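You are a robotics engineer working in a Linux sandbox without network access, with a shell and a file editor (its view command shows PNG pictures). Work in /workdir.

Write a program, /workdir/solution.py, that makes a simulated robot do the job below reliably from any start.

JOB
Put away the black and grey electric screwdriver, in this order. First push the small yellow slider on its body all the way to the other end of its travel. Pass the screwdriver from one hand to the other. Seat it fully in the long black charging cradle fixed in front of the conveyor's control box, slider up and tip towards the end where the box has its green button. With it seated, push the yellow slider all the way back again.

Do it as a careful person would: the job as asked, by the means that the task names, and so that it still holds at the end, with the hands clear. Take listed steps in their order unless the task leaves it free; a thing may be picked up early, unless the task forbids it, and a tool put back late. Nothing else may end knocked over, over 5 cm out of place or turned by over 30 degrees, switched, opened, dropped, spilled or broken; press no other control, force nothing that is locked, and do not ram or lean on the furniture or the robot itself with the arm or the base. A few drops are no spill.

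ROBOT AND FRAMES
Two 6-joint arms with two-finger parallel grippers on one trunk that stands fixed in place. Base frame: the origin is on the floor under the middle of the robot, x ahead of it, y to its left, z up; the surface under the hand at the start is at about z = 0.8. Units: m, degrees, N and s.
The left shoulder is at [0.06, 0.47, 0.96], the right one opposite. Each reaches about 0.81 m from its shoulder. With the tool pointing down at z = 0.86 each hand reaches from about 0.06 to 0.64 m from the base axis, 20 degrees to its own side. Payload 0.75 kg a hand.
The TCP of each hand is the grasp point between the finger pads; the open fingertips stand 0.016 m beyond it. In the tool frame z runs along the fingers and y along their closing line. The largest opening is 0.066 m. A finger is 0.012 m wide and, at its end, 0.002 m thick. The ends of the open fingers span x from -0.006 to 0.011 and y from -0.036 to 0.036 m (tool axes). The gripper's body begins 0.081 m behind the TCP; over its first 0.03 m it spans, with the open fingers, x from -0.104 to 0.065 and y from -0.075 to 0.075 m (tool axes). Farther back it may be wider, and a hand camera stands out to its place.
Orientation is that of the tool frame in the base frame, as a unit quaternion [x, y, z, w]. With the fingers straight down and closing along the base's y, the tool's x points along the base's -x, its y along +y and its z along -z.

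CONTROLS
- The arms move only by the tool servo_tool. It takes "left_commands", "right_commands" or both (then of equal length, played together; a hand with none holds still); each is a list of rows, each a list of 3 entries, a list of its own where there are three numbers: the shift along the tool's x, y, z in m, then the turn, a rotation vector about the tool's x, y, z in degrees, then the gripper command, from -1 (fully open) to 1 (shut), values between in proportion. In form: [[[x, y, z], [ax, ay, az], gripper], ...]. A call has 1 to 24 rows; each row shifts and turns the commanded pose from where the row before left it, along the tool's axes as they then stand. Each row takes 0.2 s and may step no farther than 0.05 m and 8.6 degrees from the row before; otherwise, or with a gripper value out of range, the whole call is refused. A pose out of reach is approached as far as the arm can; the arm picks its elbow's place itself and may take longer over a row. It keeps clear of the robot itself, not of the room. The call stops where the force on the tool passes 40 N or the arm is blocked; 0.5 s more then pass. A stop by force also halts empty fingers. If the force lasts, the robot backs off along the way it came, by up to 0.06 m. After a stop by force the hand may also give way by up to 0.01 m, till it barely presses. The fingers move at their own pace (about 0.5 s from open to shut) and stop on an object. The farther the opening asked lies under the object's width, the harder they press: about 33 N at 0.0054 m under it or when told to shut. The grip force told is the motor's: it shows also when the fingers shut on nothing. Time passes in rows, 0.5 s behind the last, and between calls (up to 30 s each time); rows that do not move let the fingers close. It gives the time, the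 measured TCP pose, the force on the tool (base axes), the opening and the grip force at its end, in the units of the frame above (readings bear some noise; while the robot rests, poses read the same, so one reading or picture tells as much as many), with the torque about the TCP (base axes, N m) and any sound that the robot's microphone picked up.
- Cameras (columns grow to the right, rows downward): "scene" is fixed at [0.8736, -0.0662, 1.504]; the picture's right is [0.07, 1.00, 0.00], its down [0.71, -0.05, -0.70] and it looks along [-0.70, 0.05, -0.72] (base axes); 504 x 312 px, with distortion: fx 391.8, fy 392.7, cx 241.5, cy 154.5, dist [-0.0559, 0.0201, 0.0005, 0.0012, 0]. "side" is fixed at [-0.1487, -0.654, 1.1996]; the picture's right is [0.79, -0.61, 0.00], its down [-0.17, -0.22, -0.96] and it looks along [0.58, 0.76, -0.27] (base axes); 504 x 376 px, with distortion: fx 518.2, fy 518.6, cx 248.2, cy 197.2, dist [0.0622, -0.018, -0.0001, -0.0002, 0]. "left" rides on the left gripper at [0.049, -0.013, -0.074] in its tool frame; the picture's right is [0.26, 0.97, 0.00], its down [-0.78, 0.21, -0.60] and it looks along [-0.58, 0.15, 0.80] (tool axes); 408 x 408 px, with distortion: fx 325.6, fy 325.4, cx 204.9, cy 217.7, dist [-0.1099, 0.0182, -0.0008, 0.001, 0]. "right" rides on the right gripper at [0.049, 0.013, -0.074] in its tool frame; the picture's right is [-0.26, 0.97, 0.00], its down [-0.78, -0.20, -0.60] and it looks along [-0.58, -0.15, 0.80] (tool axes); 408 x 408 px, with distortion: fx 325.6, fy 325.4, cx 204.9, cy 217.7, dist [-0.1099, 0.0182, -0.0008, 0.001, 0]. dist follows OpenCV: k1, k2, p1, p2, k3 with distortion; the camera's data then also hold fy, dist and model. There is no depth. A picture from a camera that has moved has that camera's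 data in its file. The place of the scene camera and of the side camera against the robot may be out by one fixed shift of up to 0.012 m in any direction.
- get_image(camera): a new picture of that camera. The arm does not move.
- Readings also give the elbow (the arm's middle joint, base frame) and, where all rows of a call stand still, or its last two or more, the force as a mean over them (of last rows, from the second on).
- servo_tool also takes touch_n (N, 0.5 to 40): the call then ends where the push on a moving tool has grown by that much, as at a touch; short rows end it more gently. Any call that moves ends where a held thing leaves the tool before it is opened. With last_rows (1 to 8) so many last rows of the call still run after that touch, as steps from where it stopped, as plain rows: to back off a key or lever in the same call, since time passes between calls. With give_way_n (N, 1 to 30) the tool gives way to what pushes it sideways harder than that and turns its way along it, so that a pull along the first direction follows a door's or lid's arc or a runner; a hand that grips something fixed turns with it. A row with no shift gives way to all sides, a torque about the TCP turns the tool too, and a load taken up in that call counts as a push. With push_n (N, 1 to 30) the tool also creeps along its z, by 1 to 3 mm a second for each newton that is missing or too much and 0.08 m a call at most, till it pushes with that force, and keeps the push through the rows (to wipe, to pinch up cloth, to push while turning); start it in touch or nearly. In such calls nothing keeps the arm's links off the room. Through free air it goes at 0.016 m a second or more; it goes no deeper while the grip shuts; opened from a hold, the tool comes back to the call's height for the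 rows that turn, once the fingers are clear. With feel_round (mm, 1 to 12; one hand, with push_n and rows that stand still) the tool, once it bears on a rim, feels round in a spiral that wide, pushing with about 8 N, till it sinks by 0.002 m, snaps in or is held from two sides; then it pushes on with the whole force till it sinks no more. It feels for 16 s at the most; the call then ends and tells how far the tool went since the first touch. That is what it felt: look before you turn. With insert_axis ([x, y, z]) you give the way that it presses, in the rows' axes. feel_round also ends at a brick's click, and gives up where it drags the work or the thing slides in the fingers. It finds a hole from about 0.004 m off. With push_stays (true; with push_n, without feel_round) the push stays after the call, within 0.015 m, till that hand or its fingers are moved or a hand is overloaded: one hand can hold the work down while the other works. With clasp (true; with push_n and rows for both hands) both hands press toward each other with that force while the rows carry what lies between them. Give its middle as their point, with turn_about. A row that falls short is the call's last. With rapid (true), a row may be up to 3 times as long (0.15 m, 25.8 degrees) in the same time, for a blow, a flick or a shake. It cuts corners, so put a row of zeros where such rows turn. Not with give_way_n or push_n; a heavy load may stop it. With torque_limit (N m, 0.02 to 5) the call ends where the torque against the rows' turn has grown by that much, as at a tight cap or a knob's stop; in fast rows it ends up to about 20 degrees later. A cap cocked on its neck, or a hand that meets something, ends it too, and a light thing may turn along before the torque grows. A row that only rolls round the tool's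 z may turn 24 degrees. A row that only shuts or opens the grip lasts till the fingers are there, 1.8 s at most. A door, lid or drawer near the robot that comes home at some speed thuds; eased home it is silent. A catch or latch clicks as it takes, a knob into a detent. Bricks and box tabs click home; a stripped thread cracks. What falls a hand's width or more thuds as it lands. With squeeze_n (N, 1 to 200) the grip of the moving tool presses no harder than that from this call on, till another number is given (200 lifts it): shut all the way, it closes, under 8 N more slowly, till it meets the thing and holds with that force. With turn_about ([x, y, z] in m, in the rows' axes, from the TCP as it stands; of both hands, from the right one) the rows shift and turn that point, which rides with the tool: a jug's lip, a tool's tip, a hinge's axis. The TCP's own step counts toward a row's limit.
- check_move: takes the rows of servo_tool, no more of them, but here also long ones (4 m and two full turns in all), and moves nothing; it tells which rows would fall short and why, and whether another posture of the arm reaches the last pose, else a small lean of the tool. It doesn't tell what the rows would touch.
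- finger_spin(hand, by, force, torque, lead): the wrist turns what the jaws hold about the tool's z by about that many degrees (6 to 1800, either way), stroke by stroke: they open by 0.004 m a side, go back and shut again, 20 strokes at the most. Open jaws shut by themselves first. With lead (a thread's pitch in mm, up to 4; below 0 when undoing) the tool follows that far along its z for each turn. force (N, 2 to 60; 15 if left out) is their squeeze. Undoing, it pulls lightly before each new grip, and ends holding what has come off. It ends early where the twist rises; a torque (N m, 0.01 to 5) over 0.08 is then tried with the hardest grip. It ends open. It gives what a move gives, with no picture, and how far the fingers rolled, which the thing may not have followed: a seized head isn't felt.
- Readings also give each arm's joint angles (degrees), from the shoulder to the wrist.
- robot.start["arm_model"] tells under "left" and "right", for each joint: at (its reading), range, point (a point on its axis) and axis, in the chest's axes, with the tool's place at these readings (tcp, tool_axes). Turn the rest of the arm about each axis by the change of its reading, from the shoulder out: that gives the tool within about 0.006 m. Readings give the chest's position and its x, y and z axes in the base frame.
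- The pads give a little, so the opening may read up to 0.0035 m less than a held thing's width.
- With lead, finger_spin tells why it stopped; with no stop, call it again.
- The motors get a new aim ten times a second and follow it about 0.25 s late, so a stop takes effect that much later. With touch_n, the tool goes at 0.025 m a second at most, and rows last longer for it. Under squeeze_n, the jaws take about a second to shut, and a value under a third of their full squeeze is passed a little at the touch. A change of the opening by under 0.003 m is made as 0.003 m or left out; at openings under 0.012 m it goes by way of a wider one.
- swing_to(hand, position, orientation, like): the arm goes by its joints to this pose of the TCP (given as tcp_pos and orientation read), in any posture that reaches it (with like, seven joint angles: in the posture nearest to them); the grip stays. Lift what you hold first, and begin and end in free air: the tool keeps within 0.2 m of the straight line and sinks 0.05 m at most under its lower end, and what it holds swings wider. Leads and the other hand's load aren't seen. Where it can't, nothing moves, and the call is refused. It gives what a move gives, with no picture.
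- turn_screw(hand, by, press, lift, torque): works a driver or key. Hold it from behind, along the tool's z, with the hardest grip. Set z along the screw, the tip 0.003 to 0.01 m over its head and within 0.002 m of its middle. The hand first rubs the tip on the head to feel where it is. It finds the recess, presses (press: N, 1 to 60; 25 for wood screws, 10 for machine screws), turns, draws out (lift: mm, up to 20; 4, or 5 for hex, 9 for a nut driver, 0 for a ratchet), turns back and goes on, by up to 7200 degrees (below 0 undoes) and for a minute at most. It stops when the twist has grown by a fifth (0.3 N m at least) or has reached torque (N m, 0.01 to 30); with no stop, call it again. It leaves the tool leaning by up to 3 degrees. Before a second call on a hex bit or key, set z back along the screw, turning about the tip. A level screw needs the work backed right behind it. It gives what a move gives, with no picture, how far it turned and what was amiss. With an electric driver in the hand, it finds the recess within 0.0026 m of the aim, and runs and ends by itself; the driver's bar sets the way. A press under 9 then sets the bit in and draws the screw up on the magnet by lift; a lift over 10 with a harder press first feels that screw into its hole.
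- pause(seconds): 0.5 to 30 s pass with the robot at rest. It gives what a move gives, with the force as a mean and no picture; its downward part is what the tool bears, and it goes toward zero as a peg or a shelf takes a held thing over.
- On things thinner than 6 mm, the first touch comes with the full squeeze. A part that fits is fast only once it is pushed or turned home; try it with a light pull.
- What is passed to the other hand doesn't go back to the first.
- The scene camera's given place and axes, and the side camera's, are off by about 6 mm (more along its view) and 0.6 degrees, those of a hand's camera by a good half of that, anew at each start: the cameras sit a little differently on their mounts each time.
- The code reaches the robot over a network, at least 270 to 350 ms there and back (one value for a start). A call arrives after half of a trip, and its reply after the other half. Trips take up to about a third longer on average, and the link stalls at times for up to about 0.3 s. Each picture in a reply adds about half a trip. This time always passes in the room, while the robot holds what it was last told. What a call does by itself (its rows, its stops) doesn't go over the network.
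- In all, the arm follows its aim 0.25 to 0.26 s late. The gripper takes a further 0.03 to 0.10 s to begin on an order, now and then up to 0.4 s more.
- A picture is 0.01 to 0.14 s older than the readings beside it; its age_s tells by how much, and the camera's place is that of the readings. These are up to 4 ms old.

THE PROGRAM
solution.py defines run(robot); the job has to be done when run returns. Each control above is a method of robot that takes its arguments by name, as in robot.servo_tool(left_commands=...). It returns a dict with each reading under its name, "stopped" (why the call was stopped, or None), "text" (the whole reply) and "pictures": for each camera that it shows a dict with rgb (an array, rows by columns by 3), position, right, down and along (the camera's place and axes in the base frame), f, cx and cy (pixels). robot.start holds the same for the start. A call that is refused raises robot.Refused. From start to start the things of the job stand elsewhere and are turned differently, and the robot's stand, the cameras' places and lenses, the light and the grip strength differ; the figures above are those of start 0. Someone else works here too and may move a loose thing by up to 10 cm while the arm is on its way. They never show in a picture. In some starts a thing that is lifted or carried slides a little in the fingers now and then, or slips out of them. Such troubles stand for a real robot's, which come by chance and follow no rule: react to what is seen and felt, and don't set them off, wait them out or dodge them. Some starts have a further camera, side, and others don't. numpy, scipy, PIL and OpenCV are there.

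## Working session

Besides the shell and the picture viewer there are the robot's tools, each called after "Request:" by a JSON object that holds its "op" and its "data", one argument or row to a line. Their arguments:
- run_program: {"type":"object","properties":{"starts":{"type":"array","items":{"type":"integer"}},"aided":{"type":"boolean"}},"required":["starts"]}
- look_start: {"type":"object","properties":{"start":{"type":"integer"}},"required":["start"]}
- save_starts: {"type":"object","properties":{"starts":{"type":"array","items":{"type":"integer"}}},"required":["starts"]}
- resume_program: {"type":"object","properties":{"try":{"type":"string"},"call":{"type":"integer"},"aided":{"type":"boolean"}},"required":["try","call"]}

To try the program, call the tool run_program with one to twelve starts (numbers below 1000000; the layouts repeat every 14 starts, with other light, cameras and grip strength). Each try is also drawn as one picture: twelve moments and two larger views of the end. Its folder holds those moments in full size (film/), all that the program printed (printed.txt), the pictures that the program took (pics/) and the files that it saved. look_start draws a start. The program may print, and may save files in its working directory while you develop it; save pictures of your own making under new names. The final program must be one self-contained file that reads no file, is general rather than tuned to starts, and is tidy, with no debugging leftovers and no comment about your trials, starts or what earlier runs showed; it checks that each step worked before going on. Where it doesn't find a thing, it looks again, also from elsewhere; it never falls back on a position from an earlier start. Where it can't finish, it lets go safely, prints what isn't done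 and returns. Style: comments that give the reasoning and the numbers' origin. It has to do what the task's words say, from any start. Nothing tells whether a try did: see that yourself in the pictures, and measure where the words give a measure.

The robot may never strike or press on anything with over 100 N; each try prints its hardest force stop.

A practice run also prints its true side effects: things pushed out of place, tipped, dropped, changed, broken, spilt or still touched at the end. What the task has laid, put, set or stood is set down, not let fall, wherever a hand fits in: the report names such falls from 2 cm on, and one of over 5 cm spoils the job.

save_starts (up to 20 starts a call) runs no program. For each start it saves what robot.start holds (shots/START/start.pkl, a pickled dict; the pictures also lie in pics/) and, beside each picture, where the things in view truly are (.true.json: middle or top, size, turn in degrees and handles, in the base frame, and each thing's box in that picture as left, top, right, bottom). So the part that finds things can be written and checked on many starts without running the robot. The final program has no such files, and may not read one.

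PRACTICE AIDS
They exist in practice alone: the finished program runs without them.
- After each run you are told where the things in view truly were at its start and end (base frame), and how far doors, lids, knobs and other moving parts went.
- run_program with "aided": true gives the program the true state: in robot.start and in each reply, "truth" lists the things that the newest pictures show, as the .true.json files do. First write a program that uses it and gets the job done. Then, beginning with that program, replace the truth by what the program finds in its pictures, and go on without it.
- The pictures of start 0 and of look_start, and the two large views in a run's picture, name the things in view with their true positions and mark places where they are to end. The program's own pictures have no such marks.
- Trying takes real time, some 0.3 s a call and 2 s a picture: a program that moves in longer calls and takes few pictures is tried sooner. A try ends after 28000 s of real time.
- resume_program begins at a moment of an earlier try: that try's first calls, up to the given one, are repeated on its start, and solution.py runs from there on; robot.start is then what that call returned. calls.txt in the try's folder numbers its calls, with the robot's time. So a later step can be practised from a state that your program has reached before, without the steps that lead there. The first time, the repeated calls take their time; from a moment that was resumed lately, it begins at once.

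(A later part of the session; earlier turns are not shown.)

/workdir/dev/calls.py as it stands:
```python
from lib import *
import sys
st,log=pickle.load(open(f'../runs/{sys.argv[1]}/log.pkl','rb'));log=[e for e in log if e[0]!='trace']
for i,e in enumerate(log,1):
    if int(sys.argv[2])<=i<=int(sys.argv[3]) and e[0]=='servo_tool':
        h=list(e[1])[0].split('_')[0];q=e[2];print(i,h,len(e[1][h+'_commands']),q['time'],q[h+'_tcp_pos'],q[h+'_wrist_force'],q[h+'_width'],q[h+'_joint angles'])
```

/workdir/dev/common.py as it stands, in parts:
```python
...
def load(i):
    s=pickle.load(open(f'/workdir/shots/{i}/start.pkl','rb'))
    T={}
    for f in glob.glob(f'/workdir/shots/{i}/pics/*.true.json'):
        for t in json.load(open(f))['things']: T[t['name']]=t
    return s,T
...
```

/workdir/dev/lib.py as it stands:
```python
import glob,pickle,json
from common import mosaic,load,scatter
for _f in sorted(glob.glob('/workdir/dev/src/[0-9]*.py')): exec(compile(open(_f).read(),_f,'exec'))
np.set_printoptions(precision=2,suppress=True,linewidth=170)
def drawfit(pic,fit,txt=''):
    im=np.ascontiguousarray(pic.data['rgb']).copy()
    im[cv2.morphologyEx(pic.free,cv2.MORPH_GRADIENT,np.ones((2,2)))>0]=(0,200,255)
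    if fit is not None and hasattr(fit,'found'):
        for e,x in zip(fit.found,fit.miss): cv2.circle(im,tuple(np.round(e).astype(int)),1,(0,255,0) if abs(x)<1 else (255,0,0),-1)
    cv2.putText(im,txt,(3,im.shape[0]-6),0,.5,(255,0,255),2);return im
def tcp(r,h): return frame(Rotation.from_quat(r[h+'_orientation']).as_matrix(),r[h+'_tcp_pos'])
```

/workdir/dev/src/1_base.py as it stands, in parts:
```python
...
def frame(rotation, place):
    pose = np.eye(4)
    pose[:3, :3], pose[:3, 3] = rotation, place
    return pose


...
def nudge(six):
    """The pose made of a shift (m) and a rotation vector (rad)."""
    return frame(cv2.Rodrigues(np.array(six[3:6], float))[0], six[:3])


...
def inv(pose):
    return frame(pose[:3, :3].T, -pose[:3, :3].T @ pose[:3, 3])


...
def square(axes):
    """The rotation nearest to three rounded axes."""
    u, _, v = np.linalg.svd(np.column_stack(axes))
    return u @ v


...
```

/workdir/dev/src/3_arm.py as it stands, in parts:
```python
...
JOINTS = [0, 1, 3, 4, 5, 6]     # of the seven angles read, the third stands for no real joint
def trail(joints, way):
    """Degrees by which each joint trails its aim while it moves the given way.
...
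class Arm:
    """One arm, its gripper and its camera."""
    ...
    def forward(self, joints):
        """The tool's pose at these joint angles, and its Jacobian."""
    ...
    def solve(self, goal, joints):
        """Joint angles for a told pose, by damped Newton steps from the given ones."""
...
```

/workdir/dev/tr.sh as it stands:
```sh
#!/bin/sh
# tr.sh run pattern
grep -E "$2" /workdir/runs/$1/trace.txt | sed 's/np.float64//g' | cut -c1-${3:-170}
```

```bash
cd /workdir/dev; ./tr.sh 011_start16 '[0-9] (cradle|seat\?|lowered|TROUBLE|AWK|slid|STOPP|width|SOUND)|FAIL|unsure' 190 | sed 's/; the commanded pose is now the measured one//'
```

```text
12 cradle 0.9565 88 (514.6 -104.3 801.8 h91.0 s-4.3 r-0.8)
14 cradle 0.9718 69 (512.1 -93.0 805.5 h91.5 s0.1 r-0.3)
23 see left OK 0.99 141 slider 0.0368 (363.6 311.3 813.3 h105.9 s-0.8 r1.2) tip [  4.77  45.62 140.33] | TRUE [0.362, 0.305, 0.819] y-73.0 t0 s0.0
25 see left OK 0.97 141 slider 0.0369 (361.8 306.0 813.4 h106.2 s1.2 r0.1) tip [60.49 -7.11 78.86] | TRUE [0.362, 0.305, 0.819] y-73.0 t0 s0.0
27 see left OK 0.94 153 slider 0.037 (362.7 304.7 814.3 h106.0 s-0.2 r0.0) tip [49.95 -0.33 79.38] | TRUE [0.362, 0.305, 0.819] y-73.0 t0 s0.0
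29 see left OK 0.78 114 slider 0.0364 (362.5 303.3 815.7 h105.0 s-2.2 r-0.7) tip [50.77  0.19 42.07] | TRUE [0.362, 0.305, 0.819] y-73.0 t0 s0.0
39 SOUND heard: click
42 see left OK 0.8 127 slider 0.0272 (361.4 301.2 813.5 h105.1 s0.1 r0.3) tip [47.11 -0.92 48.04] | TRUE [0.362, 0.301, 0.819] y-73.0 t0 s0.0089
45 see left OK 1.0 125 slider 0.0269 (360.3 302.8 818.0 h105.9 s2.6 r0.3) tip [ 8.95 -3.99 49.19] | TRUE [0.362, 0.301, 0.819] y-73.0 t0 s0.0089
47 see left OK 1.0 143 slider 0.0268 (361.5 300.4 818.9 h106.0 s-0.2 r0.2) tip [11.6   2.84 23.41] | TRUE [0.362, 0.301, 0.819] y-73.0 t0 s0.0089
49 width 0.0371
50 see left OK 0.71 90 slider 0.0264 (361.4 298.1 818.6 h106.1 s-0.8 r0.4) tip [ 13.42   0.32 -10.61] | TRUE [0.362, 0.301, 0.819] y-73.0 t0 s0.009
55 see left OK 0.68 92 slider 0.0276 (359.7 1.5 844.2 h91.0 s0.8 r-0.3) tip [ 13.09   0.29 -11.01] | TRUE [0.359, -0.001, 0.846] y-88.0 t0 s0.009
55 slid [ 0.25  0.12  0.31 -0.4  -0.36 -0.07] 0.0371
58 see right OK 0.94 130 slider None (353.2 5.6 845.9 h93.7 s1.8 r-0.4) tip [-77.29  -2.63  32.3 ] | TRUE [0.36, -0.002, 0.85] y-88.0 t0 s0.009
60 see right OK 0.91 167 slider None (350.6 5.3 847.1 h94.1 s1.6 r-0.4) tip [-63.38  -4.61  -8.  ] | TRUE [0.36, -0.002, 0.851] y-88.0 t0 s0.009
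63 see right OK 0.88 186 slider None (353.3 5.7 847.3 h93.9 s1.2 r-0.4) tip [-18.7    0.59  -8.48] | TRUE [0.361, -0.002, 0.853] y-88.0 t0 s0.009
64 width 0.0371
65 see right OK 0.86 143 slider None (352.6 5.4 847.5 h93.5 s1.3 r-0.4) tip [-18.16  -1.88  -8.12] | TRUE [0.36, -0.003, 0.853] y-89.0 t1 s0.009
69 see right OK 0.98 162 slider None (350.9 5.7 843.8 h93.7 s0.9 r-0.1) tip [-18.17  -1.91  -8.07] | TRUE [0.358, -0.002, 0.849] y-88.0 t1 s0.009
69 slid [ 0.02  0.02 -0.07  0.09  0.09  0.02] 0.0371
72 see right OK 0.98 160 slider None (431.8 -94.4 852.8 h91.5 s0.3 r0.0) tip [-18.16  -1.89  -8.3 ] | TRUE [0.439, -0.102, 0.859] y-91.0 t1 s0.009
72 slid [-0.05 -0.05  0.32  0.06 -0.29 -0.05] 0.0371
75 lowered (2.0 -0.0 0.1 h0.3 s0.1 r-0.4) | TRUE [0.518, -0.099, 0.832] y-90.0 t2 s0.009
80 see right OK 0.95 76 slider 0.0279 (513.2 -90.4 819.2 h91.6 s-0.4 r-1.7) tip [ 9.33  8.49 48.52] | TRUE [0.518, -0.099, 0.831] y-90.0 t1 s0.009
80 seat? [ 2.64 -1.47 -5.34] (2.6 -1.5 -5.1 h0.1 s-0.4 r-1.7) | TRUE [0.518, -0.099, 0.831] y-90.0 t1 s0.009
83 see right OK 0.92 65 slider 0.028 (517.5 -94.4 817.7 h89.7 s-1.4 r-1.5) tip [15.31  1.9  79.87] | TRUE [0.518, -0.099, 0.831] y-90.0 t1 s0.009
85 see right OK 0.67 61 slider 0.0278 (516.3 -94.9 819.7 h89.9 s-2.0 r-0.8) tip [14.56  1.32 37.62] | TRUE [0.519, -0.099, 0.831] y-90.0 t0 s0.009
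95 SOUND heard: click
97 see right OK 0.76 68 slider 0.0277 (516.1 -88.6 820.5 h89.6 s-2.1 r-0.8) tip [16.62  2.89 42.71] | TRUE [0.518, -0.093, 0.831] y-90.0 t0 s0.009
99 see right OK 0.93 66 slider 0.0278 (518.1 -88.3 818.3 h89.5 s-1.8 r-0.7) tip [10.47  0.97 82.05] | TRUE [0.518, -0.093, 0.831] y-90.0 t0 s0.009
101 see right OK 0.77 69 slider 0.0278 (516.2 -88.3 820.3 h89.8 s-1.7 r-0.8) tip [15.01 -1.68 37.63] | TRUE [0.518, -0.093, 0.831] y-90.0 t0 s0.009
109 SOUND heard: click
112 see right OK 0.91 77 slider 0.0369 (516.0 -86.0 820.4 h89.3 s-2.2 r-0.6) tip [19.27  2.55 48.35] | TRUE [0.518, -0.09, 0.831] y-90.0 t0 s0.0
115 see right OK 0.96 75 slider 0.0371 (512.7 -81.8 820.0 h91.4 s-1.2 r-0.4) tip [ 1.68 11.66 50.41] | TRUE [0.518, -0.09, 0.831] y-90.0 t0 s0.0
115 seat? [11.29 -1.35 -5.09] (11.3 -1.3 -4.3 h-0.1 s-1.2 r-0.4) | TRUE [0.518, -0.09, 0.831] y-90.0 t0 s0.0
115 TROUBLE the screwdriver does not lie in its seat | TRUE [0.518, -0.09, 0.831] y-90.0 t0 s0.0
124 see right OK 0.63 57 slider 0.0376 (531.9 -84.7 825.0 h89.1 s0.4 r-1.9) tip [-55.67  74.24 131.38] | TRUE [0.518, -0.09, 0.831] y-90.0 t0 s0.0
126 see right OK 0.78 57 slider 0.037 (516.9 -86.1 819.9 h89.1 s-2.8 r-0.8) tip [ 12.13 -12.04  80.33] | TRUE [0.518, -0.09, 0.831] y-90.0 t0 s0.0
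128 see right OK 0.8 66 slider 0.0371 (514.0 -82.3 821.0 h91.8 s-0.4 r-1.1) tip [10.26  9.1  20.29] | TRUE [0.518, -0.09, 0.831] y-90.0 t0 s0.0
134 width 0.0371
138 see right OK 0.99 159 slider None (430.7 -96.3 856.2 h91.7 s0.9 r-0.7) tip [-17.13  -2.19 -11.6 ] | TRUE [0.438, -0.104, 0.862] y-90.0 t1 s0.0
138 slid [-1.4   2.44  3.12  0.18 -0.82 -0.05] 0.0371
140 lowered (1.2 -0.2 0.1 h0.0 s-0.2 r0.0) | TRUE [0.518, -0.1, 0.832] y-90.0 t1 s-0.0
145 see right OK 0.95 73 slider 0.0372 (512.7 -91.1 819.2 h91.5 s-0.7 r-0.7) tip [ 9.52 10.56 53.81] | TRUE [0.518, -0.1, 0.831] y-90.0 t0 s0.0
145 seat? [ 2.01 -1.04 -5.59] (2.0 -1.1 -5.1 h0.0 s-0.7 r-0.7) | TRUE [0.518, -0.1, 0.831] y-90.0 t0 s0.0
145 AWKWARD the right hand cannot get at the screwdriver | TRUE [0.518, -0.1, 0.831] y-90.0 t0 s0.0
147 see right OK 0.96 79 slider 0.0371 (512.7 -91.4 820.1 h91.5 s-0.9 r-0.5) tip [11.01 10.87 40.08] | TRUE [0.518, -0.1, 0.831] y-90.0 t0 s0.0
153 width 0.0377
162 unsure 0.0 0 None
162 see right FAIL 0.0 0 slider None (511.7 -93.1 824.3 h91.5 s0.0 r-0.0) tip [12.94 11.77 42.14] | TRUE [0.364, -0.008, 0.819] y-89.0 t0 s0.0
165 unsure 0.0 0 None
165 see right FAIL 0.11 15 slider None (647.3 -91.8 807.9 h140.0 s10.0 r-0.0) tip [124.73  79.22  72.26] | TRUE [0.364, -0.008, 0.819] y-89.0 t0 s0.0
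172 see right OK 0.98 131 slider 0.0377 (377.5 -1.1 818.4 h89.8 s-0.3 r-2.1) tip [-75.16  41.64 138.75] | TRUE [0.364, -0.008, 0.819] y-89.0 t0 s0.0
174 see right OK 0.99 145 slider 0.037 (364.2 -2.2 809.1 h90.5 s-0.1 r0.1) tip [14.67 -4.56 82.62] | TRUE [0.364, -0.008, 0.819] y-89.0 t0 s0.0
174 seat? [ 94.97 144.35 -15.24] (95.0 145.0 -15.2 h-1.0 s-0.0 r0.0) | TRUE [0.364, -0.008, 0.819] y-89.0 t0 s0.0
174 TROUBLE the screwdriver does not lie in its seat | TRUE [0.364, -0.008, 0.819] y-89.0 t0 s0.0
181 see right OK 0.96 159 slider 0.0373 (370.5 0.1 814.6 h89.2 s0.3 r-0.4) tip [-19.27  17.65 117.61] | TRUE [0.364, -0.008, 0.819] y-89.0 t0 s0.0
183 see right OK 0.99 140 slider 0.0369 (363.2 -1.9 809.0 h90.5 s-0.3 r0.6) tip [17.15 -2.79 86.49] | TRUE [0.364, -0.008, 0.819] y-89.0 t0 s0.0
185 see right OK 0.96 182 slider 0.0368 (357.1 2.1 813.9 h92.5 s1.4 r0.6) tip [-20.05  -7.57  48.24] | TRUE [0.364, -0.008, 0.819] y-89.0 t0 s0.0
187 see right OK 0.96 182 slider 0.0364 (356.3 0.6 813.1 h92.8 s0.1 r-0.5) tip [-21.96  -2.3   37.19] | TRUE [0.364, -0.008, 0.819] y-89.0 t0 s0.0
190 width 0.0374
191 see right OK 0.96 159 slider None (356.7 1.8 813.7 h94.0 s0.6 r-0.0) tip [-17.02  -1.91  -7.58] | TRUE [0.366, -0.008, 0.819] y-88.0 t1 s0.0
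193 STOPPED stopped in row 4 (right hand): the held thing left the tool
193 TROUBLE stopped in row 4 (right hand): the held thing left the tool | TRUE [0.362, -0.011, 0.819] y-88.0 t0 s0.0
203 see right OK 0.95 151 slider 0.0375 (374.3 -3.4 814.9 h90.5 s-0.5 r-2.7) tip [-23.37  19.71 137.35] | TRUE [0.362, -0.011, 0.819] y-88.0 t0 s0.0
205 see right OK 0.98 139 slider 0.0368 (361.1 -4.1 809.0 h91.8 s0.0 r0.6) tip [17.1  -3.59 84.92] | TRUE [0.362, -0.011, 0.819] y-88.0 t0 s0.0
207 see right OK 0.96 181 slider 0.0368 (355.0 -0.6 813.7 h93.9 s1.4 r0.6) tip [-19.94  -6.63  48.23] | TRUE [0.362, -0.011, 0.819] y-88.0 t0 s0.0
209 see right OK 0.96 185 slider 0.0368 (354.3 -2.2 813.0 h94.1 s0.1 r0.2) tip [-20.89  -2.47  40.45] | TRUE [0.362, -0.011, 0.819] y-88.0 t0 s0.0
212 width 0.0371
213 see right OK 0.95 158 slider None (354.5 -1.4 813.5 h94.5 s0.5 r-0.0) tip [-19.13  -2.04  -8.93] | TRUE [0.363, -0.01, 0.819] y-88.0 t0 s0.0
216 STOPPED stopped in row 6 (right hand): the held thing left the tool
216 TROUBLE stopped in row 6 (right hand): the held thing left the tool | TRUE [0.409, -0.028, 0.819] y-84.0 t83 s0.0
226 see right OK 0.68 108 slider None (413.6 -22.4 816.5 h93.0 s-2.4 r-0.0) tip [-28.35  33.35 133.16] | TRUE [0.402, -0.029, 0.819] y-84.0 t63 s0.0
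228 see right OK 0.7 100 slider None (403.1 -26.2 818.3 h92.9 s-7.8 r-0.1) tip [ 8.42 -8.59 81.02] | TRUE [0.402, -0.029, 0.819] y-84.0 t63 s0.0
228 AWKWARD the slider does not face up | TRUE [0.402, -0.029, 0.819] y-84.0 t63 s0.0
230 see right OK 0.54 111 slider 0.0373 (397.8 -27.4 808.8 h98.0 s-5.1 r64.9) tip [ 0.52 55.87 32.74] | TRUE [0.402, -0.029, 0.819] y-84.0 t63 s0.0
232 see right OK 0.46 97 slider 0.0375 (394.9 -18.9 804.5 h97.2 s2.3 r65.6) tip [ 6.62 66.88 34.8 ] | TRUE [0.402, -0.029, 0.819] y-84.0 t63 s0.0
234 see right OK 0.65 147 slider 0.0374 (393.9 -24.9 807.1 h98.5 s-0.8 r65.8) tip [ 6.44 30.98 13.71] | TRUE [0.402, -0.029, 0.819] y-84.0 t63 s0.0
237 width 0.0401
238 see right FAIL 0.4 75 slider 0.041 (391.1 -24.2 801.7 h98.7 s1.7 r76.4) tip [5.01 0.67 1.45] | TRUE [0.403, -0.028, 0.819] y-84.0 t66 s0.0
253 see right OK 0.95 140 slider 0.0373 (375.3 5.3 820.4 h88.4 s3.4 r-1.8) tip [-44.05  43.22 135.09] | TRUE [0.363, -0.011, 0.819] y-90.0 t0 s0.0
255 see right OK 0.99 138 slider 0.0369 (362.5 -4.7 809.2 h89.5 s-0.3 r0.6) tip [15.85 -5.44 86.97] | TRUE [0.363, -0.011, 0.819] y-90.0 t0 s0.0
257 see right OK 0.97 182 slider 0.0368 (356.5 -0.5 814.1 h91.6 s1.4 r0.5) tip [-19.84  -6.8   48.82] | TRUE [0.363, -0.011, 0.819] y-90.0 t0 s0.0
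259 see right OK 0.95 183 slider 0.0368 (355.3 -2.1 813.1 h91.7 s0.1 r0.0) tip [-20.89  -3.72  40.34] | TRUE [0.363, -0.011, 0.819] y-90.0 t0 s0.0
262 width 0.0371
263 see right OK 0.98 160 slider None (355.0 -1.2 813.9 h92.2 s0.6 r-0.0) tip [-17.93  -2.05  -8.71] | TRUE [0.364, -0.011, 0.819] y-90.0 t1 s0.0
267 see right OK 0.98 160 slider None (428.4 -94.8 851.1 h91.9 s0.6 r0.6) tip [-17.93  -2.06  -8.89] | TRUE [0.435, -0.103, 0.857] y-90.0 t2 s0.0
267 slid [-0.05 -0.02  0.3   0.13 -0.34 -0.02] 0.0371
270 lowered (2.6 0.1 1.3 h0.6 s0.3 r-0.4) | TRUE [0.518, -0.099, 0.832] y-90.0 t1 s-0.0
275 see right OK 0.99 78 slider 0.0372 (513.4 -90.1 819.5 h91.7 s-0.6 r-0.8) tip [ 8.3   9.8  50.21] | TRUE [0.518, -0.099, 0.831] y-90.0 t0 s0.0
275 seat? [ 2.94 -1.63 -5.25] (2.9 -1.7 -4.8 h0.2 s-0.6 r-0.8) | TRUE [0.518, -0.099, 0.831] y-90.0 t0 s0.0
275 AWKWARD the right hand cannot get at the screwdriver | TRUE [0.518, -0.099, 0.831] y-90.0 t0 s0.0
277 see right OK 0.89 75 slider 0.0371 (513.2 -90.7 820.3 h91.6 s-1.1 r-0.6) tip [ 9.07 13.13 38.94] | TRUE [0.518, -0.099, 0.831] y-90.0 t0 s0.0
284 width 0.0377
293 unsure 0.0 0 None
293 see right FAIL 0.0 0 slider None (511.7 -93.1 824.3 h91.5 s0.0 r-0.0) tip [11.27 13.07 41.06] | TRUE [0.366, -0.01, 0.819] y-92.0 t0 s0.0
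296 unsure 0.0 0 None
296 see right FAIL 0.12 15 slider None (650.4 -91.8 786.4 h145.1 s1.1 r-0.1) tip [121.43  69.56 114.51] | TRUE [0.366, -0.01, 0.819] y-92.0 t0 s0.0
303 see right OK 0.94 147 slider 0.0376 (378.0 -3.1 816.2 h87.1 s0.2 r-2.3) tip [-36.56  33.02 126.27] | TRUE [0.366, -0.01, 0.819] y-92.0 t0 s0.0
305 see right OK 0.98 144 slider 0.037 (365.4 -3.6 809.7 h88.0 s-0.4 r0.5) tip [14.41 -2.96 80.33] | TRUE [0.366, -0.01, 0.819] y-92.0 t0 s0.0
305 seat? [ 93.95 140.82 -14.75] (94.0 143.1 -14.7 h-3.5 s-0.0 r0.0) | TRUE [0.366, -0.01, 0.819] y-92.0 t0 s0.0
305 TROUBLE the screwdriver does not lie in its seat | TRUE [0.366, -0.01, 0.819] y-92.0 t0 s0.0
312 see right OK 0.94 140 slider 0.0373 (373.7 -0.4 814.4 h86.5 s0.1 r-0.5) tip [-21.6   17.19 139.63] | TRUE [0.366, -0.01, 0.819] y-92.0 t0 s0.0
314 see right OK 0.96 135 slider 0.0369 (365.5 -3.0 809.3 h87.9 s-0.2 r0.3) tip [18.22 -4.21 84.46] | TRUE [0.366, -0.01, 0.819] y-92.0 t0 s0.0
316 see right OK 0.95 179 slider 0.0368 (359.1 1.2 814.5 h90.0 s1.4 r0.8) tip [-20.54  -7.49  48.63] | TRUE [0.366, -0.01, 0.819] y-92.0 t0 s0.0
318 see right OK 0.96 187 slider 0.0369 (358.1 -0.3 813.4 h90.2 s0.1 r0.1) tip [-19.96  -3.34  39.08] | TRUE [0.366, -0.01, 0.819] y-92.0 t0 s0.0
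321 width 0.0371
322 see right OK 0.95 161 slider None (357.8 -0.1 813.8 h90.8 s0.5 r-0.0) tip [-19.3   -1.93  -8.44] | TRUE [0.366, -0.01, 0.819] y-92.0 t0 s-0.0
326 see right OK 0.96 161 slider None (430.7 -94.7 850.2 h91.4 s0.7 r0.2) tip [-19.28  -1.93  -8.62] | TRUE [0.438, -0.103, 0.856] y-91.0 t1 s0.0
326 slid [-0.05 -0.03  0.27  0.13 -0.24 -0.03] 0.0371
327 STOPPED stopped in row 8 (right hand): the force on the tool passed its limit at 40 N (the readings are from after the stop)
327 TROUBLE stopped in row 8 (right hand): the force on the tool passed its limit at 40 N (the readings are from after the stop) | TRUE [0.48, -0.
340 see right OK 0.96 142 slider 0.0373 (379.7 -0.2 815.1 h90.5 s-0.5 r-2.2) tip [-23.57  21.39 158.17] | TRUE [0.366, -0.008, 0.819] y-88.0 t0 s0.0
342 see right OK 0.97 136 slider 0.0369 (366.5 -1.7 808.6 h92.1 s-0.0 r0.2) tip [18.72 -4.86 85.69] | TRUE [0.366, -0.008, 0.819] y-88.0 t0 s0.0
344 see right OK 0.95 175 slider 0.0368 (359.8 1.6 813.9 h94.2 s1.4 r0.7) tip [-21.75  -7.1   49.31] | TRUE [0.366, -0.008, 0.819] y-88.0 t0 s0.0
346 see right OK 0.96 186 slider 0.0368 (359.1 0.1 812.7 h94.4 s0.1 r0.0) tip [-20.23  -2.33  40.75] | TRUE [0.366, -0.008, 0.819] y-88.0 t0 s0.0
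349 width 0.0371
350 see right OK 0.97 159 slider None (359.5 0.7 813.2 h95.6 s0.4 r-0.0) tip [-18.26  -1.99  -8.29] | TRUE [0.368, -0.008, 0.819] y-87.0 t1 s0.0
354 see right OK 0.98 159 slider None (430.1 -96.0 851.6 h91.4 s0.5 r0.3) tip [-18.25  -1.98  -8.54] | TRUE [0.437, -0.104, 0.858] y-91.0 t2 s0.0
354 slid [-0.05 -0.03  0.34  0.15 -0.27 -0.03] 0.0371
357 lowered (1.9 0.3 0.1 h0.0 s0.2 r-0.3) | TRUE [0.518, -0.1, 0.831] y-90.0 t1 s0.0
362 see right OK 0.96 77 slider 0.0371 (512.7 -90.9 819.6 h91.5 s-0.8 r-0.5) tip [10.03  9.78 51.14] | TRUE [0.518, -0.1, 0.831] y-90.0 t0 s0.0
362 seat? [ 2.16 -1.07 -5.26] (2.2 -1.1 -4.8 h-0.0 s-0.8 r-0.5) | TRUE [0.518, -0.1, 0.831] y-90.0 t0 s0.0
362 AWKWARD the right hand cannot get at the screwdriver | TRUE [0.518, -0.1, 0.831] y-90.0 t0 s0.0
364 see right OK 0.94 79 slider 0.037 (512.7 -91.8 820.4 h91.4 s-1.2 r-0.7) tip [ 9.3  13.52 39.29] | TRUE [0.518, -0.1, 0.831] y-90.0 t0 s0.0
369 width 0.0377
```

```bash
cd /workdir/dev && grep -B9 -A2 STOPPED ../runs/011_start20/trace.txt | cut -c1-170; grep -h -E "seat\?" ../runs/011_start{5,14,15,17,18,19,20}/trace.txt | cut -c1-130
```

```text
63 width 0.0372
64 see right OK 0.85 142 slider None (361.4 3.4 860.4 h99.5 s0.7 r-0.2) tip [-20.18  -2.29  -9.33] | TRUE [0.363, -0.001, 0.858] y-83.0 t1 s0.009
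66 play left 7 dq [-2.47 -9.97  3.73 -1.22  6.62  0.13] short [-0.06 -0.16  0.52] mm [-1.51  1.97 -1.62] [11.5, -14.7, -3.0] 92
67 play left 20 dq [-22.49 -38.01  27.02 -22.73  31.82  77.53] short [ 0.5  -0.08  0.26] mm [-0.81 -0.8  -0.9 ] [11.0, -7.7, 2.0] 119
68 see right OK 0.97 162 slider None (360.2 3.5 856.7 h99.7 s0.4 r0.2) tip [-20.18  -2.32  -9.31] | TRUE [0.362, -0.001, 0.854] y-83.0 t1 s0.009
68 slid [ 0.    0.01 -0.04  0.11  0.06  0.01] 0.0372
69 play right 11 dq [-14.17   6.43 -12.74   1.44   7.85  -5.65] short [ 0.38 -0.28  0.74] mm [-2.39  0.31 -1.15] [-1.9, -2.0, 1.0] 85
70 see right OK 0.98 163 slider None (488.5 -50.2 863.7 h92.5 s0.4 r0.2) tip [-20.17  -2.3   -9.49] | TRUE [0.489, -0.053, 0.861] y-90.0 t1 s0.009
70 slid [-0.03 -0.06  0.24  0.11 -0.19 -0.06] 0.0372
71 STOPPED stopped in row 8 (right hand): the force on the tool passed its limit at 40 N (the readings are from after the stop); the commanded pose is now the measured on
71 TROUBLE stopped in row 8 (right hand): the force on the tool passed its limit at 40 N (the readings are from after the stop); the commanded pose is now the measured on
72 play right 5 dq [-0.   -3.15 -1.67 -1.95  4.42  2.74] short [ 0.17  0.94 -1.6 ] mm [ 2.1   5.1  -0.13] [-2.5, -0.6, -13.5] 70
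75 seat? [-0.41 -0.38 -4.62] (-0.4 -0.5 -4.6 h0.2 s-0.1 r-0.8) | TRUE [0.568, -0.152, 0.831] y-90.0 t0 s0.009
95 seat? [ 3.98 -0.17 -4.74] (4.0 -0.1 -4.7 h-0.1 s-0.1 r-0.4) | TRUE [0.568, -0.147, 0.831] y-90.0 t0 s0.0
81 seat? [-0.09 -2.1  -3.67] (-0.1 -2.1 -3.4 h0.0 s-0.4 r-0.4) | TRUE [0.518, -0.151, 0.831] y-90.0 t0 s0.009
100 seat? [ 1.91 -1.87 -3.65] (1.9 -2.1 -3.3 h0.4 s-0.5 r-0.3) | TRUE [0.518, -0.149, 0.831] y-90.0 t0 s0.0
74 seat? [ 0.36 -1.62 -3.94] (0.4 -1.5 -3.8 h-0.2 s-0.3 r-0.8) | TRUE [0.517, -0.1, 0.831] y-90.0 t0 s0.009
90 seat? [ 0.39 -1.97 -3.5 ] (0.4 -1.7 -3.2 h-0.4 s-0.5 r-0.7) | TRUE [0.517, -0.1, 0.831] y-90.0 t0 s0.0
75 seat? [ 0.02 -1.58 -3.63] (0.0 -1.6 -3.0 h-0.0 s-1.0 r-0.5) | TRUE [0.518, -0.101, 0.831] y-90.0 t0 s0.009
93 seat? [ 4.43 -1.62 -3.68] (4.4 -1.8 -3.3 h0.2 s-0.6 r-0.5) | TRUE [0.518, -0.096, 0.831] y-90.0 t0 s0.0001
80 seat? [ 1.46 -0.79 -4.23] (1.5 -0.9 -4.1 h0.2 s-0.1 r-2.7) | TRUE [0.518, -0.15, 0.831] y-90.0 t2 s0.009
100 seat? [ 4.06 -0.63 -4.6 ] (4.1 -0.8 -4.4 h0.2 s-0.3 r-0.2) | TRUE [0.518, -0.148, 0.831] y-90.0 t0 s0.0
75 seat? [ 0.33  1.48 -4.02] (0.3 1.4 -3.2 h0.2 s-1.3 r-0.5) | TRUE [0.566, -0.15, 0.831] y-90.0 t0 s0.009
93 seat? [ 1.33  1.58 -4.66] (1.3 1.4 -4.2 h0.3 s-0.7 r-0.2) | TRUE [0.566, -0.15, 0.831] y-90.0 t0 s0.0
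107 seat? [ 0.82 -3.19 -5.59] (0.8 -2.9 -6.0 h-0.4 s0.7 r-0.3) | TRUE [0.568, -0.05, 0.831] y-90.0 t0 s0.009
124 seat? [ 1.79 -3.32 -4.34] (1.8 -3.0 -4.5 h-0.6 s0.2 r-0.4) | TRUE [0.568, -0.049, 0.831] y-90.0 t0 s0.0
```

```bash
cd /workdir/dev && awk '$1>=85 && $1<=112' ../runs/011_start16/trace.txt | grep -E "push|SOUND" | cut -c1-120; python calls.py 011_start16 86 96; python - <<'EOF'
import pickle
for run,n in (('011_start16',327),('011_start20',71)):
    st,log=pickle.load(open(f'../runs/{run}/log.pkl','rb'));log=[e for e in log if e[0]!='trace']
    e=log[n-1];print(len(e[1]['right_commands']),[l for l in e[2]['text'].split('\n') if 'right' in l or 'time' in l]);print([ (t['centre'],t['tilt']) for t in e[2]['truth'] if t['name']=='electric screwdriver'])
    print(log[n-3][2].get('right_tcp_pos'),log[n-3][2].get('right_joint angles'),log[n-3][2].get('time'))
EOF
```

```text
88 push -3.3699 3.7398 | TRUE [0.518, -0.094, 0.831] y-90.0 t0 s0.009
89 push -2.038 3.5387 | TRUE [0.518, -0.094, 0.831] y-90.0 t0 s0.009
90 push -1.2372 3.5387 | TRUE [0.518, -0.094, 0.831] y-90.0 t0 s0.009
91 push -0.5139 3.7606 | TRUE [0.518, -0.094, 0.831] y-90.0 t0 s0.009
92 push 1.154 3.5118 | TRUE [0.518, -0.094, 0.831] y-90.0 t0 s0.009
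93 push 6.2834 3.6278 | TRUE [0.518, -0.093, 0.831] y-90.0 t0 s0.0082
94 push 10.3416 3.6764 | TRUE [0.518, -0.093, 0.831] y-90.0 t0 s0.0048
95 SOUND heard: click
104 push -5.213 3.0226 | TRUE [0.518, -0.093, 0.831] y-90.0 t0 s0.009
105 push -3.408 2.8341 | TRUE [0.518, -0.093, 0.831] y-90.0 t0 s0.009
106 push -0.4475 2.8105 | TRUE [0.518, -0.093, 0.831] y-90.0 t0 s0.009
107 push 0.2373 3.0017 | TRUE [0.518, -0.092, 0.831] y-90.0 t1 s0.0088
108 push 2.102 2.6955 | TRUE [0.518, -0.092, 0.831] y-90.0 t0 s0.0075
109 SOUND heard: click
109 push 7.6534 2.8005 | TRUE [0.518, -0.09, 0.831] y-90.0 t0 s0.0001
86 right 2 155.8 [0.5198, -0.0907, 0.8554] [-7.2, -7.4, 9.7] 0.0 [33.0, 47.4, 0.0, 58.1, 22.2, 63.3, 25.3]
87 right 3 157.4 [0.5149, -0.0839, 0.8558] [24.6, 15.5, -2.4] 0.0 [34.0, 46.5, 0.0, 59.9, 22.1, 61.3, 24.6]
88 right 3 158.9 [0.5176, -0.0842, 0.8558] [-17.0, -9.9, 3.0] 0.0 [33.9, 46.5, 0.0, 59.9, 21.9, 60.5, 24.9]
89 right 3 160.4 [0.5208, -0.0829, 0.8556] [-21.3, -15.1, 2.9] 0.0 [33.9, 47.3, 0.0, 58.5, 21.7, 61.1, 25.5]
90 right 3 161.9 [0.5213, -0.0821, 0.8556] [-19.8, -15.5, 5.0] 0.0 [33.9, 47.5, 0.0, 58.2, 21.7, 61.2, 25.7]
91 right 3 163.3 [0.5212, -0.0814, 0.8558] [-20.6, -15.8, 4.0] 0.0 [33.9, 47.6, 0.0, 58.0, 21.8, 61.2, 25.8]
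92 right 3 164.8 [0.5205, -0.0796, 0.8556] [-3.2, -7.7, 5.2] 0.0 [34.1, 48.1, 0.0, 56.9, 21.5, 62.3, 26.0]
93 right 3 166.4 [0.5158, -0.0745, 0.8557] [24.2, 14.6, 0.2] 0.0 [34.9, 47.7, 0.0, 57.6, 21.5, 61.5, 26.1]
94 right 4 168.1 [0.5184, -0.0705, 0.8557] [-22.2, -18.1, 3.5] 0.0 [34.9, 48.9, 0.0, 55.5, 21.5, 62.5, 26.7]
95 right 5 170.0 [0.5155, -0.0762, 0.8767] [22.1, 16.5, -3.3] 0.0 [34.7, 46.1, 0.0, 56.6, 21.1, 64.0, 27.4]
96 right 2 171.7 [0.5162, -0.0779, 0.8773] [24.4, 17.0, -1.8] 0.066 [34.6, 46.0, 0.0, 56.7, 21.0, 64.1, 27.2]
10 ['time: 584.1', 'right_tcp_pos: [0.478, -0.1231, 0.8486]', 'right_orientation: [0.633, 0.746, 0.195, -0.069]', 'right_wrist_force: [15.9, 9.5, 2.3]', 'right_torque: [-0.3, 0.11, 0.46]', 'right_width: 0.0377', 'right_grip_force: 33.1', 'right_joint angles: [34.8, 33.0, 0.0, 86.7, 20.1, 42.0, 102.6]', 'right_elbow: [0.2349, -0.348, 1.1789]', "right joints allow a turn about the tool's z of: [70.0, -280.0]", 'stopped in row 8 (right hand): the force on the tool passed its limit at 40 N (the readings are from after the stop); the commanded pose is now the measured one']
[([0.48, -0.1, 0.85], 3)]
[0.4308, -0.1251, 0.8533] [38.4, 25.0, 0.0, 100.6, 22.2, 32.3, 107.4] 580.8
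10 ['time: 117.5', 'right_tcp_pos: [0.5203, -0.0683, 0.829]', 'right_orientation: [0.64, 0.725, 0.238, -0.095]', 'right_wrist_force: [18.8, 13.4, -4.4]', 'right_torque: [0.17, 0.2, -0.01]', 'right_width: 0.0372', 'right_grip_force: 31.8', 'right_joint angles: [35.8, 45.2, 0.0, 69.7, 24.5, 42.6, 103.7]', 'right_elbow: [0.2669, -0.3209, 1.1289]', "right joints allow a turn about the tool's z of: [70.0, -280.0]", 'stopped in row 8 (right hand): the force on the tool passed its limit at 40 N (the readings are from after the stop); the commanded pose is now the measured one']
[([0.518, -0.042, 0.822], 4)]
[0.4903, -0.0811, 0.8667] [37.4, 33.7, 0.0, 84.8, 25.8, 33.7, 102.5] 114.4
```

```bash
cd /workdir/dev && cat > aim.py <<'EOF'
from lib import *
import sys
class R: pass
def series(run,h):
    """yield (call, kind, time, joints, aim joints, first-row aim, holding, reply)"""
    st,log=pickle.load(open(f'../runs/{run}/log.pkl','rb'));log=[e for e in log if e[0]!='trace']
    r=R();r.start=st;a=Arm(r,h);aim=a.told.copy();q=a.joints;t=0;hold=False
    for i,(n,k,rep) in enumerate(log,1):
        if n=='get_image':
            if k['camera']==h:
                d=rep['pictures'][h];q=a.solve(frame(square([d["right"],d["down"],d["along"]]),d["position"])@inv(a.told_mount),q)
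                yield i,'look',t,q,a.solve(aim,q),hold,a,None
            continue
        rows=k.get(h+'_commands',[])
        for row in rows: aim=aim@nudge(np.r_[row[0],np.radians(row[1])])
        told=tcp(rep,h);q=a.solve(told,np.array(rep[h+'_joint angles'])[JOINTS]);t=rep['time'];hold=.026<rep[h+'_width']<.046
        yield i,('STOP' if rep['stopped'] else 'move%d'%len(rows) if rows else 'other'),t,q,a.solve(aim,q),hold,a,rep
        if rep['stopped'] and rows: aim=told
if __name__=='__main__':
    last=None
    for i,kind,t,q,aim,hold,a,rep in series(sys.argv[1],sys.argv[2]):
        if int(sys.argv[3])<=i<=int(sys.argv[4]): print(i,kind,t,'H' if hold else '-','q',q[1:3],'went',(q-last)[:3],'aim-q',(aim-q)[[0,1,2,4]],'z %.4f'%a.forward(q)[0][2,3])
        last=q
EOF
python aim.py 011_start20 right 59 73; echo; python aim.py 011_start16 right 319 328; echo;  python aim.py 011_start16 right 349 358
```

```text
59 look 93.8 - q [ 22.16 105.94] went [0.12 0.   0.05] aim-q [-0.26  0.63 -0.52  0.35] z 0.8629
60 move7 96.9 - q [26.35 98.51] went [ 4.36  4.19 -7.43] aim-q [-0.04  0.67 -0.51  0.04] z 0.8620
61 move3 98.3 - q [26.51 98.3 ] went [ 0.16  0.16 -0.21] aim-q [-0.01  0.58 -0.38 -0.48] z 0.8625
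62 look 98.3 - q [26.53 98.28] went [ 0.13  0.02 -0.02] aim-q [-0.14  0.56 -0.35 -0.25] z 0.8627
63 move2 100.6 H q [26.6  98.25] went [-0.17  0.07 -0.03] aim-q [ 0.03  0.49 -0.32  0.06] z 0.8632
64 look 100.6 H q [26.57 98.28] went [ 0.16 -0.02  0.03] aim-q [-0.13  0.51 -0.36  0.12] z 0.8631
65 other 102.8 H q [26.85 98.21] went [-0.11  0.27 -0.07] aim-q [-0.02  0.24 -0.28  0.06] z 0.8611
66 other 105.2 H q [26.92 98.15] went [-0.01  0.07 -0.06] aim-q [-0.02  0.17 -0.22 -0.07] z 0.8606
67 other 110.3 H q [27.05 98.09] went [-0.06  0.14 -0.05] aim-q [ 0.05  0.04 -0.17 -0.16] z 0.8597
68 look 110.3 H q [26.98 98.24] went [ 0.25 -0.07  0.15] aim-q [-0.2   0.11 -0.32  0.08] z 0.8596
69 move12 114.4 H q [33.69 84.76] went [-14.55   6.71 -13.48] aim-q [ 0.    0.02 -0.45 -0.13] z 0.8667
70 look 114.4 H q [33.6  84.97] went [ 0.17 -0.08  0.21] aim-q [-0.17  0.11 -0.66  0.16] z 0.8665
71 STOP 117.5 H q [45.2  69.78] went [ -1.63  11.59 -15.2 ] aim-q [ -3.32   4.13 -10.62   3.52] z 0.8290
72 move6 119.6 H q [41.11 69.71] went [-0.17 -4.09 -0.07] aim-q [ 0.17 -1.07 -1.88  0.67] z 0.8662
73 move15 123.4 H q [27.67 98.19] went [ 16.54 -13.44  28.48] aim-q [ 0.33 -0.92 -0.62  0.26] z 0.8517

319 move8 570.2 - q [30.37 99.85] went [-0.21  4.82  1.48] aim-q [-0.01  1.03 -0.36  0.39] z 0.8188
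320 move3 571.7 - q [31.19 98.55] went [ 0.17  0.82 -1.3 ] aim-q [ 0.16  1.06 -1.06  0.45] z 0.8177
321 move2 573.2 H q [31.23 98.47] went [ 0.06  0.04 -0.08] aim-q [ 0.1   1.02 -0.98  0.42] z 0.8177
322 look 573.2 H q [31.37 98.24] went [ 0.17  0.14 -0.23] aim-q [-0.06  0.88 -0.74  0.45] z 0.8177
323 move6 576.1 H q [28.39 97.54] went [ 0.04 -2.99 -0.7 ] aim-q [-0.15 -2.03 -1.04  0.13] z 0.8415
324 move3 577.6 H q [27.68 97.28] went [-0.   -0.71 -0.26] aim-q [-0.19 -1.94 -1.05 -0.42] z 0.8501
325 move11 580.8 H q [ 25.06 100.52] went [-16.13  -2.62   3.24] aim-q [-0.19 -1.87 -0.73  0.69] z 0.8533
326 look 580.8 H q [ 25.05 100.42] went [ 0.21 -0.01 -0.1 ] aim-q [-0.39 -1.86 -0.63  0.77] z 0.8538
327 STOP 584.1 H q [33.04 86.45] went [ -3.69   7.99 -13.96] aim-q [-2.47  3.28 -6.5   1.07] z 0.8486
328 move14 587.8 H q [29.21 94.5 ] went [19.33 -3.83  8.04] aim-q [-0.16 -2.09  0.19 -0.11] z 0.8454

349 move2 626.5 H q [32.12 96.99] went [ 0.12 -0.02  0.1 ] aim-q [-0.2   1.05 -0.28  0.36] z 0.8170
350 look 626.5 H q [32.22 96.72] went [ 0.21  0.1  -0.27] aim-q [-0.41  0.95 -0.01  0.25] z 0.8172
351 move6 629.5 H q [29.34 96.01] went [-0.06 -2.88 -0.71] aim-q [-0.36 -2.19 -0.27 -0.01] z 0.8405
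352 move4 631.2 H q [28.55 95.93] went [-0.03 -0.79 -0.08] aim-q [-0.28 -2.16 -0.47 -0.13] z 0.8496
353 move11 634.3 H q [ 24.66 100.77] went [-14.66  -3.9    4.84] aim-q [-0.44 -1.48 -0.9   0.82] z 0.8553
354 look 634.3 H q [ 24.67 100.72] went [ 0.19  0.02 -0.05] aim-q [-0.63 -1.5  -0.86  1.  ] z 0.8554
355 move10 638.1 H q [35.57 81.09] went [ -6.1   10.9  -19.63] aim-q [-0.06  1.25 -2.41  1.15] z 0.8556
356 move3 639.6 H q [35.89 80.39] went [ 0.4   0.32 -0.71] aim-q [ 0.25  1.03 -1.8   0.13] z 0.8561
357 move8 642.1 H q [38.27 82.13] went [0.28 2.37 1.75] aim-q [ 0.    1.31 -1.07  0.26] z 0.8283
358 move2 643.6 - q [38.32 82.1 ] went [-0.03  0.06 -0.04] aim-q [ 0.03  1.26 -1.03  0.32] z 0.8282
```

```bash
cd /workdir/dev && cat > t8.py <<'EOF'
from aim import *
import os
runs=[r.split('/')[-2] for r in sorted(glob.glob('../runs/*/log.pkl')) if int(r.split('/')[-2][:3])>=9]
S={(r,h):[x[:6] for x in series(r,h)] for r in runs for h in ('left','right')}
def ev(rule,show=False):
    E=[];W=[]
    for key,s in S.items():
        lead=np.zeros(6);pq=paim=None;ph=False;lastmove_h=False
        for i,kind,t,q,aim,hold in s:
            if pq is not None:
                went=q-pq
                if kind=='STOP': lead=np.zeros(6);aim=q
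                elif np.abs(aim-paim).max()>0.01:
                    moved=np.abs(went)>.08
                    e=(aim-q)-((paim-pq)-lead+trail(q,went));e[np.abs(went)<.5]=np.nan
                    if kind[4:] and int(kind[4:])<13: E.append(e[1:3]);W.append((key,i,kind,hold,lastmove_h,went[1:3],lead[1:3],q[1]))
                    lead=np.where(moved,trail(q,went),np.clip(lead+(aim-paim)-went,trail(q,-1),trail(q,1)));lastmove_h=hold
                else: lead=rule(lead,went,q)
            pq,paim=q,aim
    E=np.array(E);print('rms',np.sqrt(np.nanmean(E**2,0)),'p99',np.nanpercentile(np.abs(E),99,axis=0),'n>1',(np.abs(E)>1).sum(0),len(E))
    if show:
        for e,w in zip(E,W):
            if abs(e[0])>1.1: print(e,*w)
        for name,m in (('first loaded',[w[3] and not w[4] for w in W]),('first unloaded',[w[4] and not w[3] for w in W]),('loaded',[w[3] and w[4] for w in W]),('free',[not w[3] and not w[4] for w in W])):
            for d in (-1,1):
              for l in (-1,1):
                k=np.array(m)&np.array([np.sign(w[5][0])==d and np.sign(w[6][0])==l for w in W])&np.isfinite(E[:,0])
                if k.any(): print(name,'from',l,'to',d,k.sum(),np.nanmean(E[k,0]).round(2),np.nanstd(E[k,0]).round(2))
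for th in (.08,.15,.3,.5,9):
    print(th,end=' ');ev(lambda l,w,q:np.where(np.abs(w)>th,trail(q,w),l))
    print(th,'track',end=' ');ev(lambda l,w,q:np.where(np.abs(w)>th,trail(q,w),l-w))
ev(lambda l,w,q:l-w,True)
EOF
python t8.py
```

```text
0.08 Traceback (most recent call last):
  File "/workdir/dev/t8.py", line 30, in <module>
    print(th,end=' ');ev(lambda l,w,q:np.where(np.abs(w)>th,trail(q,w),l))
                      ~~^^^^^^^^^^^^^^^^^^^^^^^^^^^^^^^^^^^^^^^^^^^^^^^^^^
  File "/workdir/dev/t8.py", line 16, in ev
    if kind[4:] and int(kind[4:])<13: E.append(e[1:3]);W.append((key,i,kind,hold,lastmove_h,went[1:3],lead[1:3],q[1]))
                    ~~~^^^^^^^^^^
ValueError: invalid literal for int() with base 10: 'r'
```

```bash
cd /workdir/dev && sed -i "s/if kind\[4:\] and int/if kind[:4]=='move' and int/" t8.py && python t8.py 2>&1 | cut -c1-160
```

```text
0.08 rms [0.71 0.54] p99 [2.69 1.58] n>1 [69 57] 1055
0.08 track rms [0.71 0.54] p99 [2.69 1.55] n>1 [68 57] 1055
0.15 rms [0.59 0.52] p99 [2.64 1.5 ] n>1 [51 52] 1055
0.15 track rms [0.6  0.52] p99 [2.64 1.47] n>1 [53 54] 1055
0.3 rms [0.53 0.48] p99 [2.44 1.5 ] n>1 [41 33] 1055
0.3 track rms [0.56 0.47] p99 [2.48 1.43] n>1 [44 32] 1055
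0.5 rms [0.53 0.45] p99 [2.44 1.5 ] n>1 [41 29] 1055
0.5 track rms [0.56 0.43] p99 [2.48 1.38] n>1 [45 28] 1055
9 rms [0.53 0.44] p99 [2.44 1.38] n>1 [41 27] 1055
9 track rms [0.58 0.42] p99 [2.48 1.29] n>1 [51 22] 1055
rms [0.58 0.42] p99 [2.48 1.29] n>1 [51 22] 1055
[-2.35  0.04] ('009_start5', 'left') 23 move4 False False [2.   2.71] [-1.96  0.45] 39.39170925995848
[2.44 0.55] ('009_start6', 'left') 29 move3 False False [ 0.87 -1.62] [0.71 0.28] 43.018754489165474
[-1.81 -1.38] ('009_start6', 'left') 36 move5 False False [-1.24  1.65] [ 0.62 -0.27] 42.440362303477784
[-1.25  0.31] ('009_start8', 'left') 46 move5 True False [-1.29 -1.4 ] [0.62 0.43] 37.17119592850489
[2.19 0.72] ('009_start9', 'right') 80 move3 False False [ 1.17 -2.17] [0.72 0.13] 42.70533755392369
[-1.56   nan] ('009_start9', 'right') 84 move5 False False [-0.96 -0.33] [ 0.62 -0.28] 41.92910966549416
[1.53 0.72] ('010_start11', 'right') 79 move5 False False [2.08 5.42] [ 0.74 -0.34] 47.98063094883892
[-1.18 -0.49] ('010_start11', 'right') 82 move3 False False [-0.7   1.71] [-0.09  0.09] 47.99588318861579
[-1.14   nan] ('010_start2', 'left') 36 move5 False False [-3.2  -0.45] [ 0.62 -0.53] 0.19413247895705169
[ 1.86 -0.19] ('010_start2', 'right') 68 move12 True False [-1.05 -0.88] [ 1.07 -0.66] 25.02055682910055
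[ 2.87 -1.29] ('010_start5', 'right') 111 move4 False False [-0.64  0.83] [ 0.62 -0.28] 40.8892995038039
[-2.01  0.53] ('010_start5', 'right') 124 move5 True False [-1.14 -0.7 ] [0.29 0.58] 39.95623310721617
[1.26 1.39] ('010_start5', 'right') 139 move5 False False [3.56 1.77] [ 0.84 -0.58] 49.66333044165369
[-1.42  0.36] ('010_start5', 'right') 171 move5 True False [-1.53 -1.45] [0.57 0.37] 39.558032675994994
[2.68  nan] ('010_start5', 'right') 189 move4 False False [-0.62  0.42] [ 0.62 -0.3 ] 37.51331405284038
[ 2.69 -0.94] ('010_start5', 'right') 202 move4 False False [-0.65  0.82] [ 0.62 -0.29] 40.830088874538184
[-1.45  0.19] ('010_start5', 'right') 216 move5 True False [-1.58 -0.94] [0.45 0.02] 39.81026461869161
[ 2.58 -0.89] ('010_start5', 'right') 234 move4 False False [-0.51  0.57] [ 0.62 -0.3 ] 37.81861180653797
[-1.18 -1.1 ] ('010_start5', 'right') 247 move6 True False [-1.85 -0.82] [ 0.51 -0.4 ] 39.41146190646624
[-1.91 -0.04] ('010_start5', 'right') 311 move6 True False [-1.18 -1.18] [0.39 0.39] 40.29467409528833
[ 2.23 -1.18] ('011_start14', 'right') 10 move3 False False [ 0.98 -3.4 ] [ 0.88 -0.65] 39.4760365649876
[1.28 0.28] ('011_start14', 'right') 85 move4 False False [2.85 3.03] [ 0.81 -0.57] 42.541095387588406
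[ 1.46 -0.7 ] ('011_start16', 'left') 21 move8 False False [ 9.79 -3.94] [ 0.58 -0.52] -6.821559776838508
[-1.21 -0.27] ('011_start16', 'left') 39 move5 False False [-2.93 -0.83] [ 0.62 -0.53] 0.02604789932471338
[-3.09  1.5 ] ('011_start16', 'right') 8 move3 False False [-0.62 -2.54] [-2.14  0.72] 42.14721497245515
[1.97 0.18] ('011_start16', 'right') 84 move5 False False [2.62 2.61] [ 0.81 -0.67] 46.06091565134042
[-1.72 -0.38] ('011_start16', 'right') 87 move3 False False [-0.88  1.67] [-0.77  0.27] 46.56216353324036
[-2.56   nan] ('011_start16', 'right') 104 move3 False False [0.62 0.07] [-2.09  0.49] 47.44304614525632
[ 2.65 -1.1 ] ('011_start16', 'right') 122 move5 False False [-1.21  1.66] [ 0.62 -0.31] 35.45436120267075
[-1.37   nan] ('011_start16', 'right') 135 move5 True False [-1.69 -0.2 ] [ 0.43 -0.07] 38.581322328944125
[-4.41 -0.53] ('011_start16', 'right') 154 move6 True False [-0.58 -1.77] [-2.31  0.41] 47.92590574021951
[-1.59 -0.07] ('011_start16', 'right') 188 move7 False False [4.65 1.77] [-1.76  0.57] 30.559159612807463
[-1.81  0.01] ('011_start16', 'right') 210 move8 False False [5.34 1.43] [-1.7  0.5] 30.642549894185624
[-1.59  0.  ] ('011_start16', 'right') 233 move5 False False [1.98 5.18] [-2.12  0.89] 43.72365595779347
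[-1.25  0.46] ('011_start16', 'right') 239 move7 True False [-2.88 -0.64] [0.19 0.54] 45.805690891581385
[-1.74  0.1 ] ('011_start16', 'right') 260 move8 False False [5.09 1.61] [-1.7   0.48] 30.332819750227404
[-1.59 -0.22] ('011_start16', 'right') 319 move8 False False [4.82 1.48] [-1.75  0.5 ] 30.370628994662532
[-1.72 -0.13] ('011_start16', 'right') 347 move8 False False [5.21 1.56] [-1.76  0.62] 31.32949047224514
[ 2.12 -0.38] ('011_start17', 'right') 79 move4 False False [2.41 2.89] [ 0.73 -0.46] 44.24783116819266
[-1.7   0.12] ('011_start17', 'right') 82 move3 False False [-0.92  0.78] [-0.86  0.28] 44.80394489824794
[-2.27 -0.22] ('011_start19', 'left') 24 move3 False False [-3.16  6.83] [-2.04  0.6 ] 34.770882170499455
[1.68  nan] ('011_start20', 'left') 45 move3 False False [1.84 0.46] [ 0.76 -0.57] 47.42420452618058
[-1.85 -0.05] ('011_start20', 'left') 51 move6 True False [-0.96 -2.33] [-1.97 -0.45] 45.45697137071293
[2.4 nan] ('011_start20', 'right') 110 move4 False False [ 2.95 -0.22] [ 0.63 -0.42] 49.17389540192608
[1.84 0.22] ('011_start5', 'right') 79 move5 False False [2.94 1.99] [ 0.73 -0.43] 49.167495367219495
[-1.76 -0.03] ('011_start5', 'right') 82 move3 False False [-0.65  0.85] [-0.51 -0.13] 49.65454270873606
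first loaded from -1 to -1 3 -2.38 1.49
first loaded from 1 to -1 38 -0.75 0.6
first loaded from -1 to 1 1 -0.82 0.0
first loaded from 1 to 1 2 -0.65 0.09
first unloaded from -1 to -1 15 0.59 0.16
first unloaded from 1 to -1 38 0.23 0.21
loaded from -1 to -1 48 0.06 0.24
loaded from 1 to -1 3 -0.15 0.19
loaded from -1 to 1 38 0.19 0.24
loaded from 1 to 1 37 0.14 0.23
free from -1 to -1 113 -0.11 0.52
free from 1 to -1 81 0.04 0.8
free from -1 to 1 94 -0.16 0.59
free from 1 to 1 252 0.07 0.47
```

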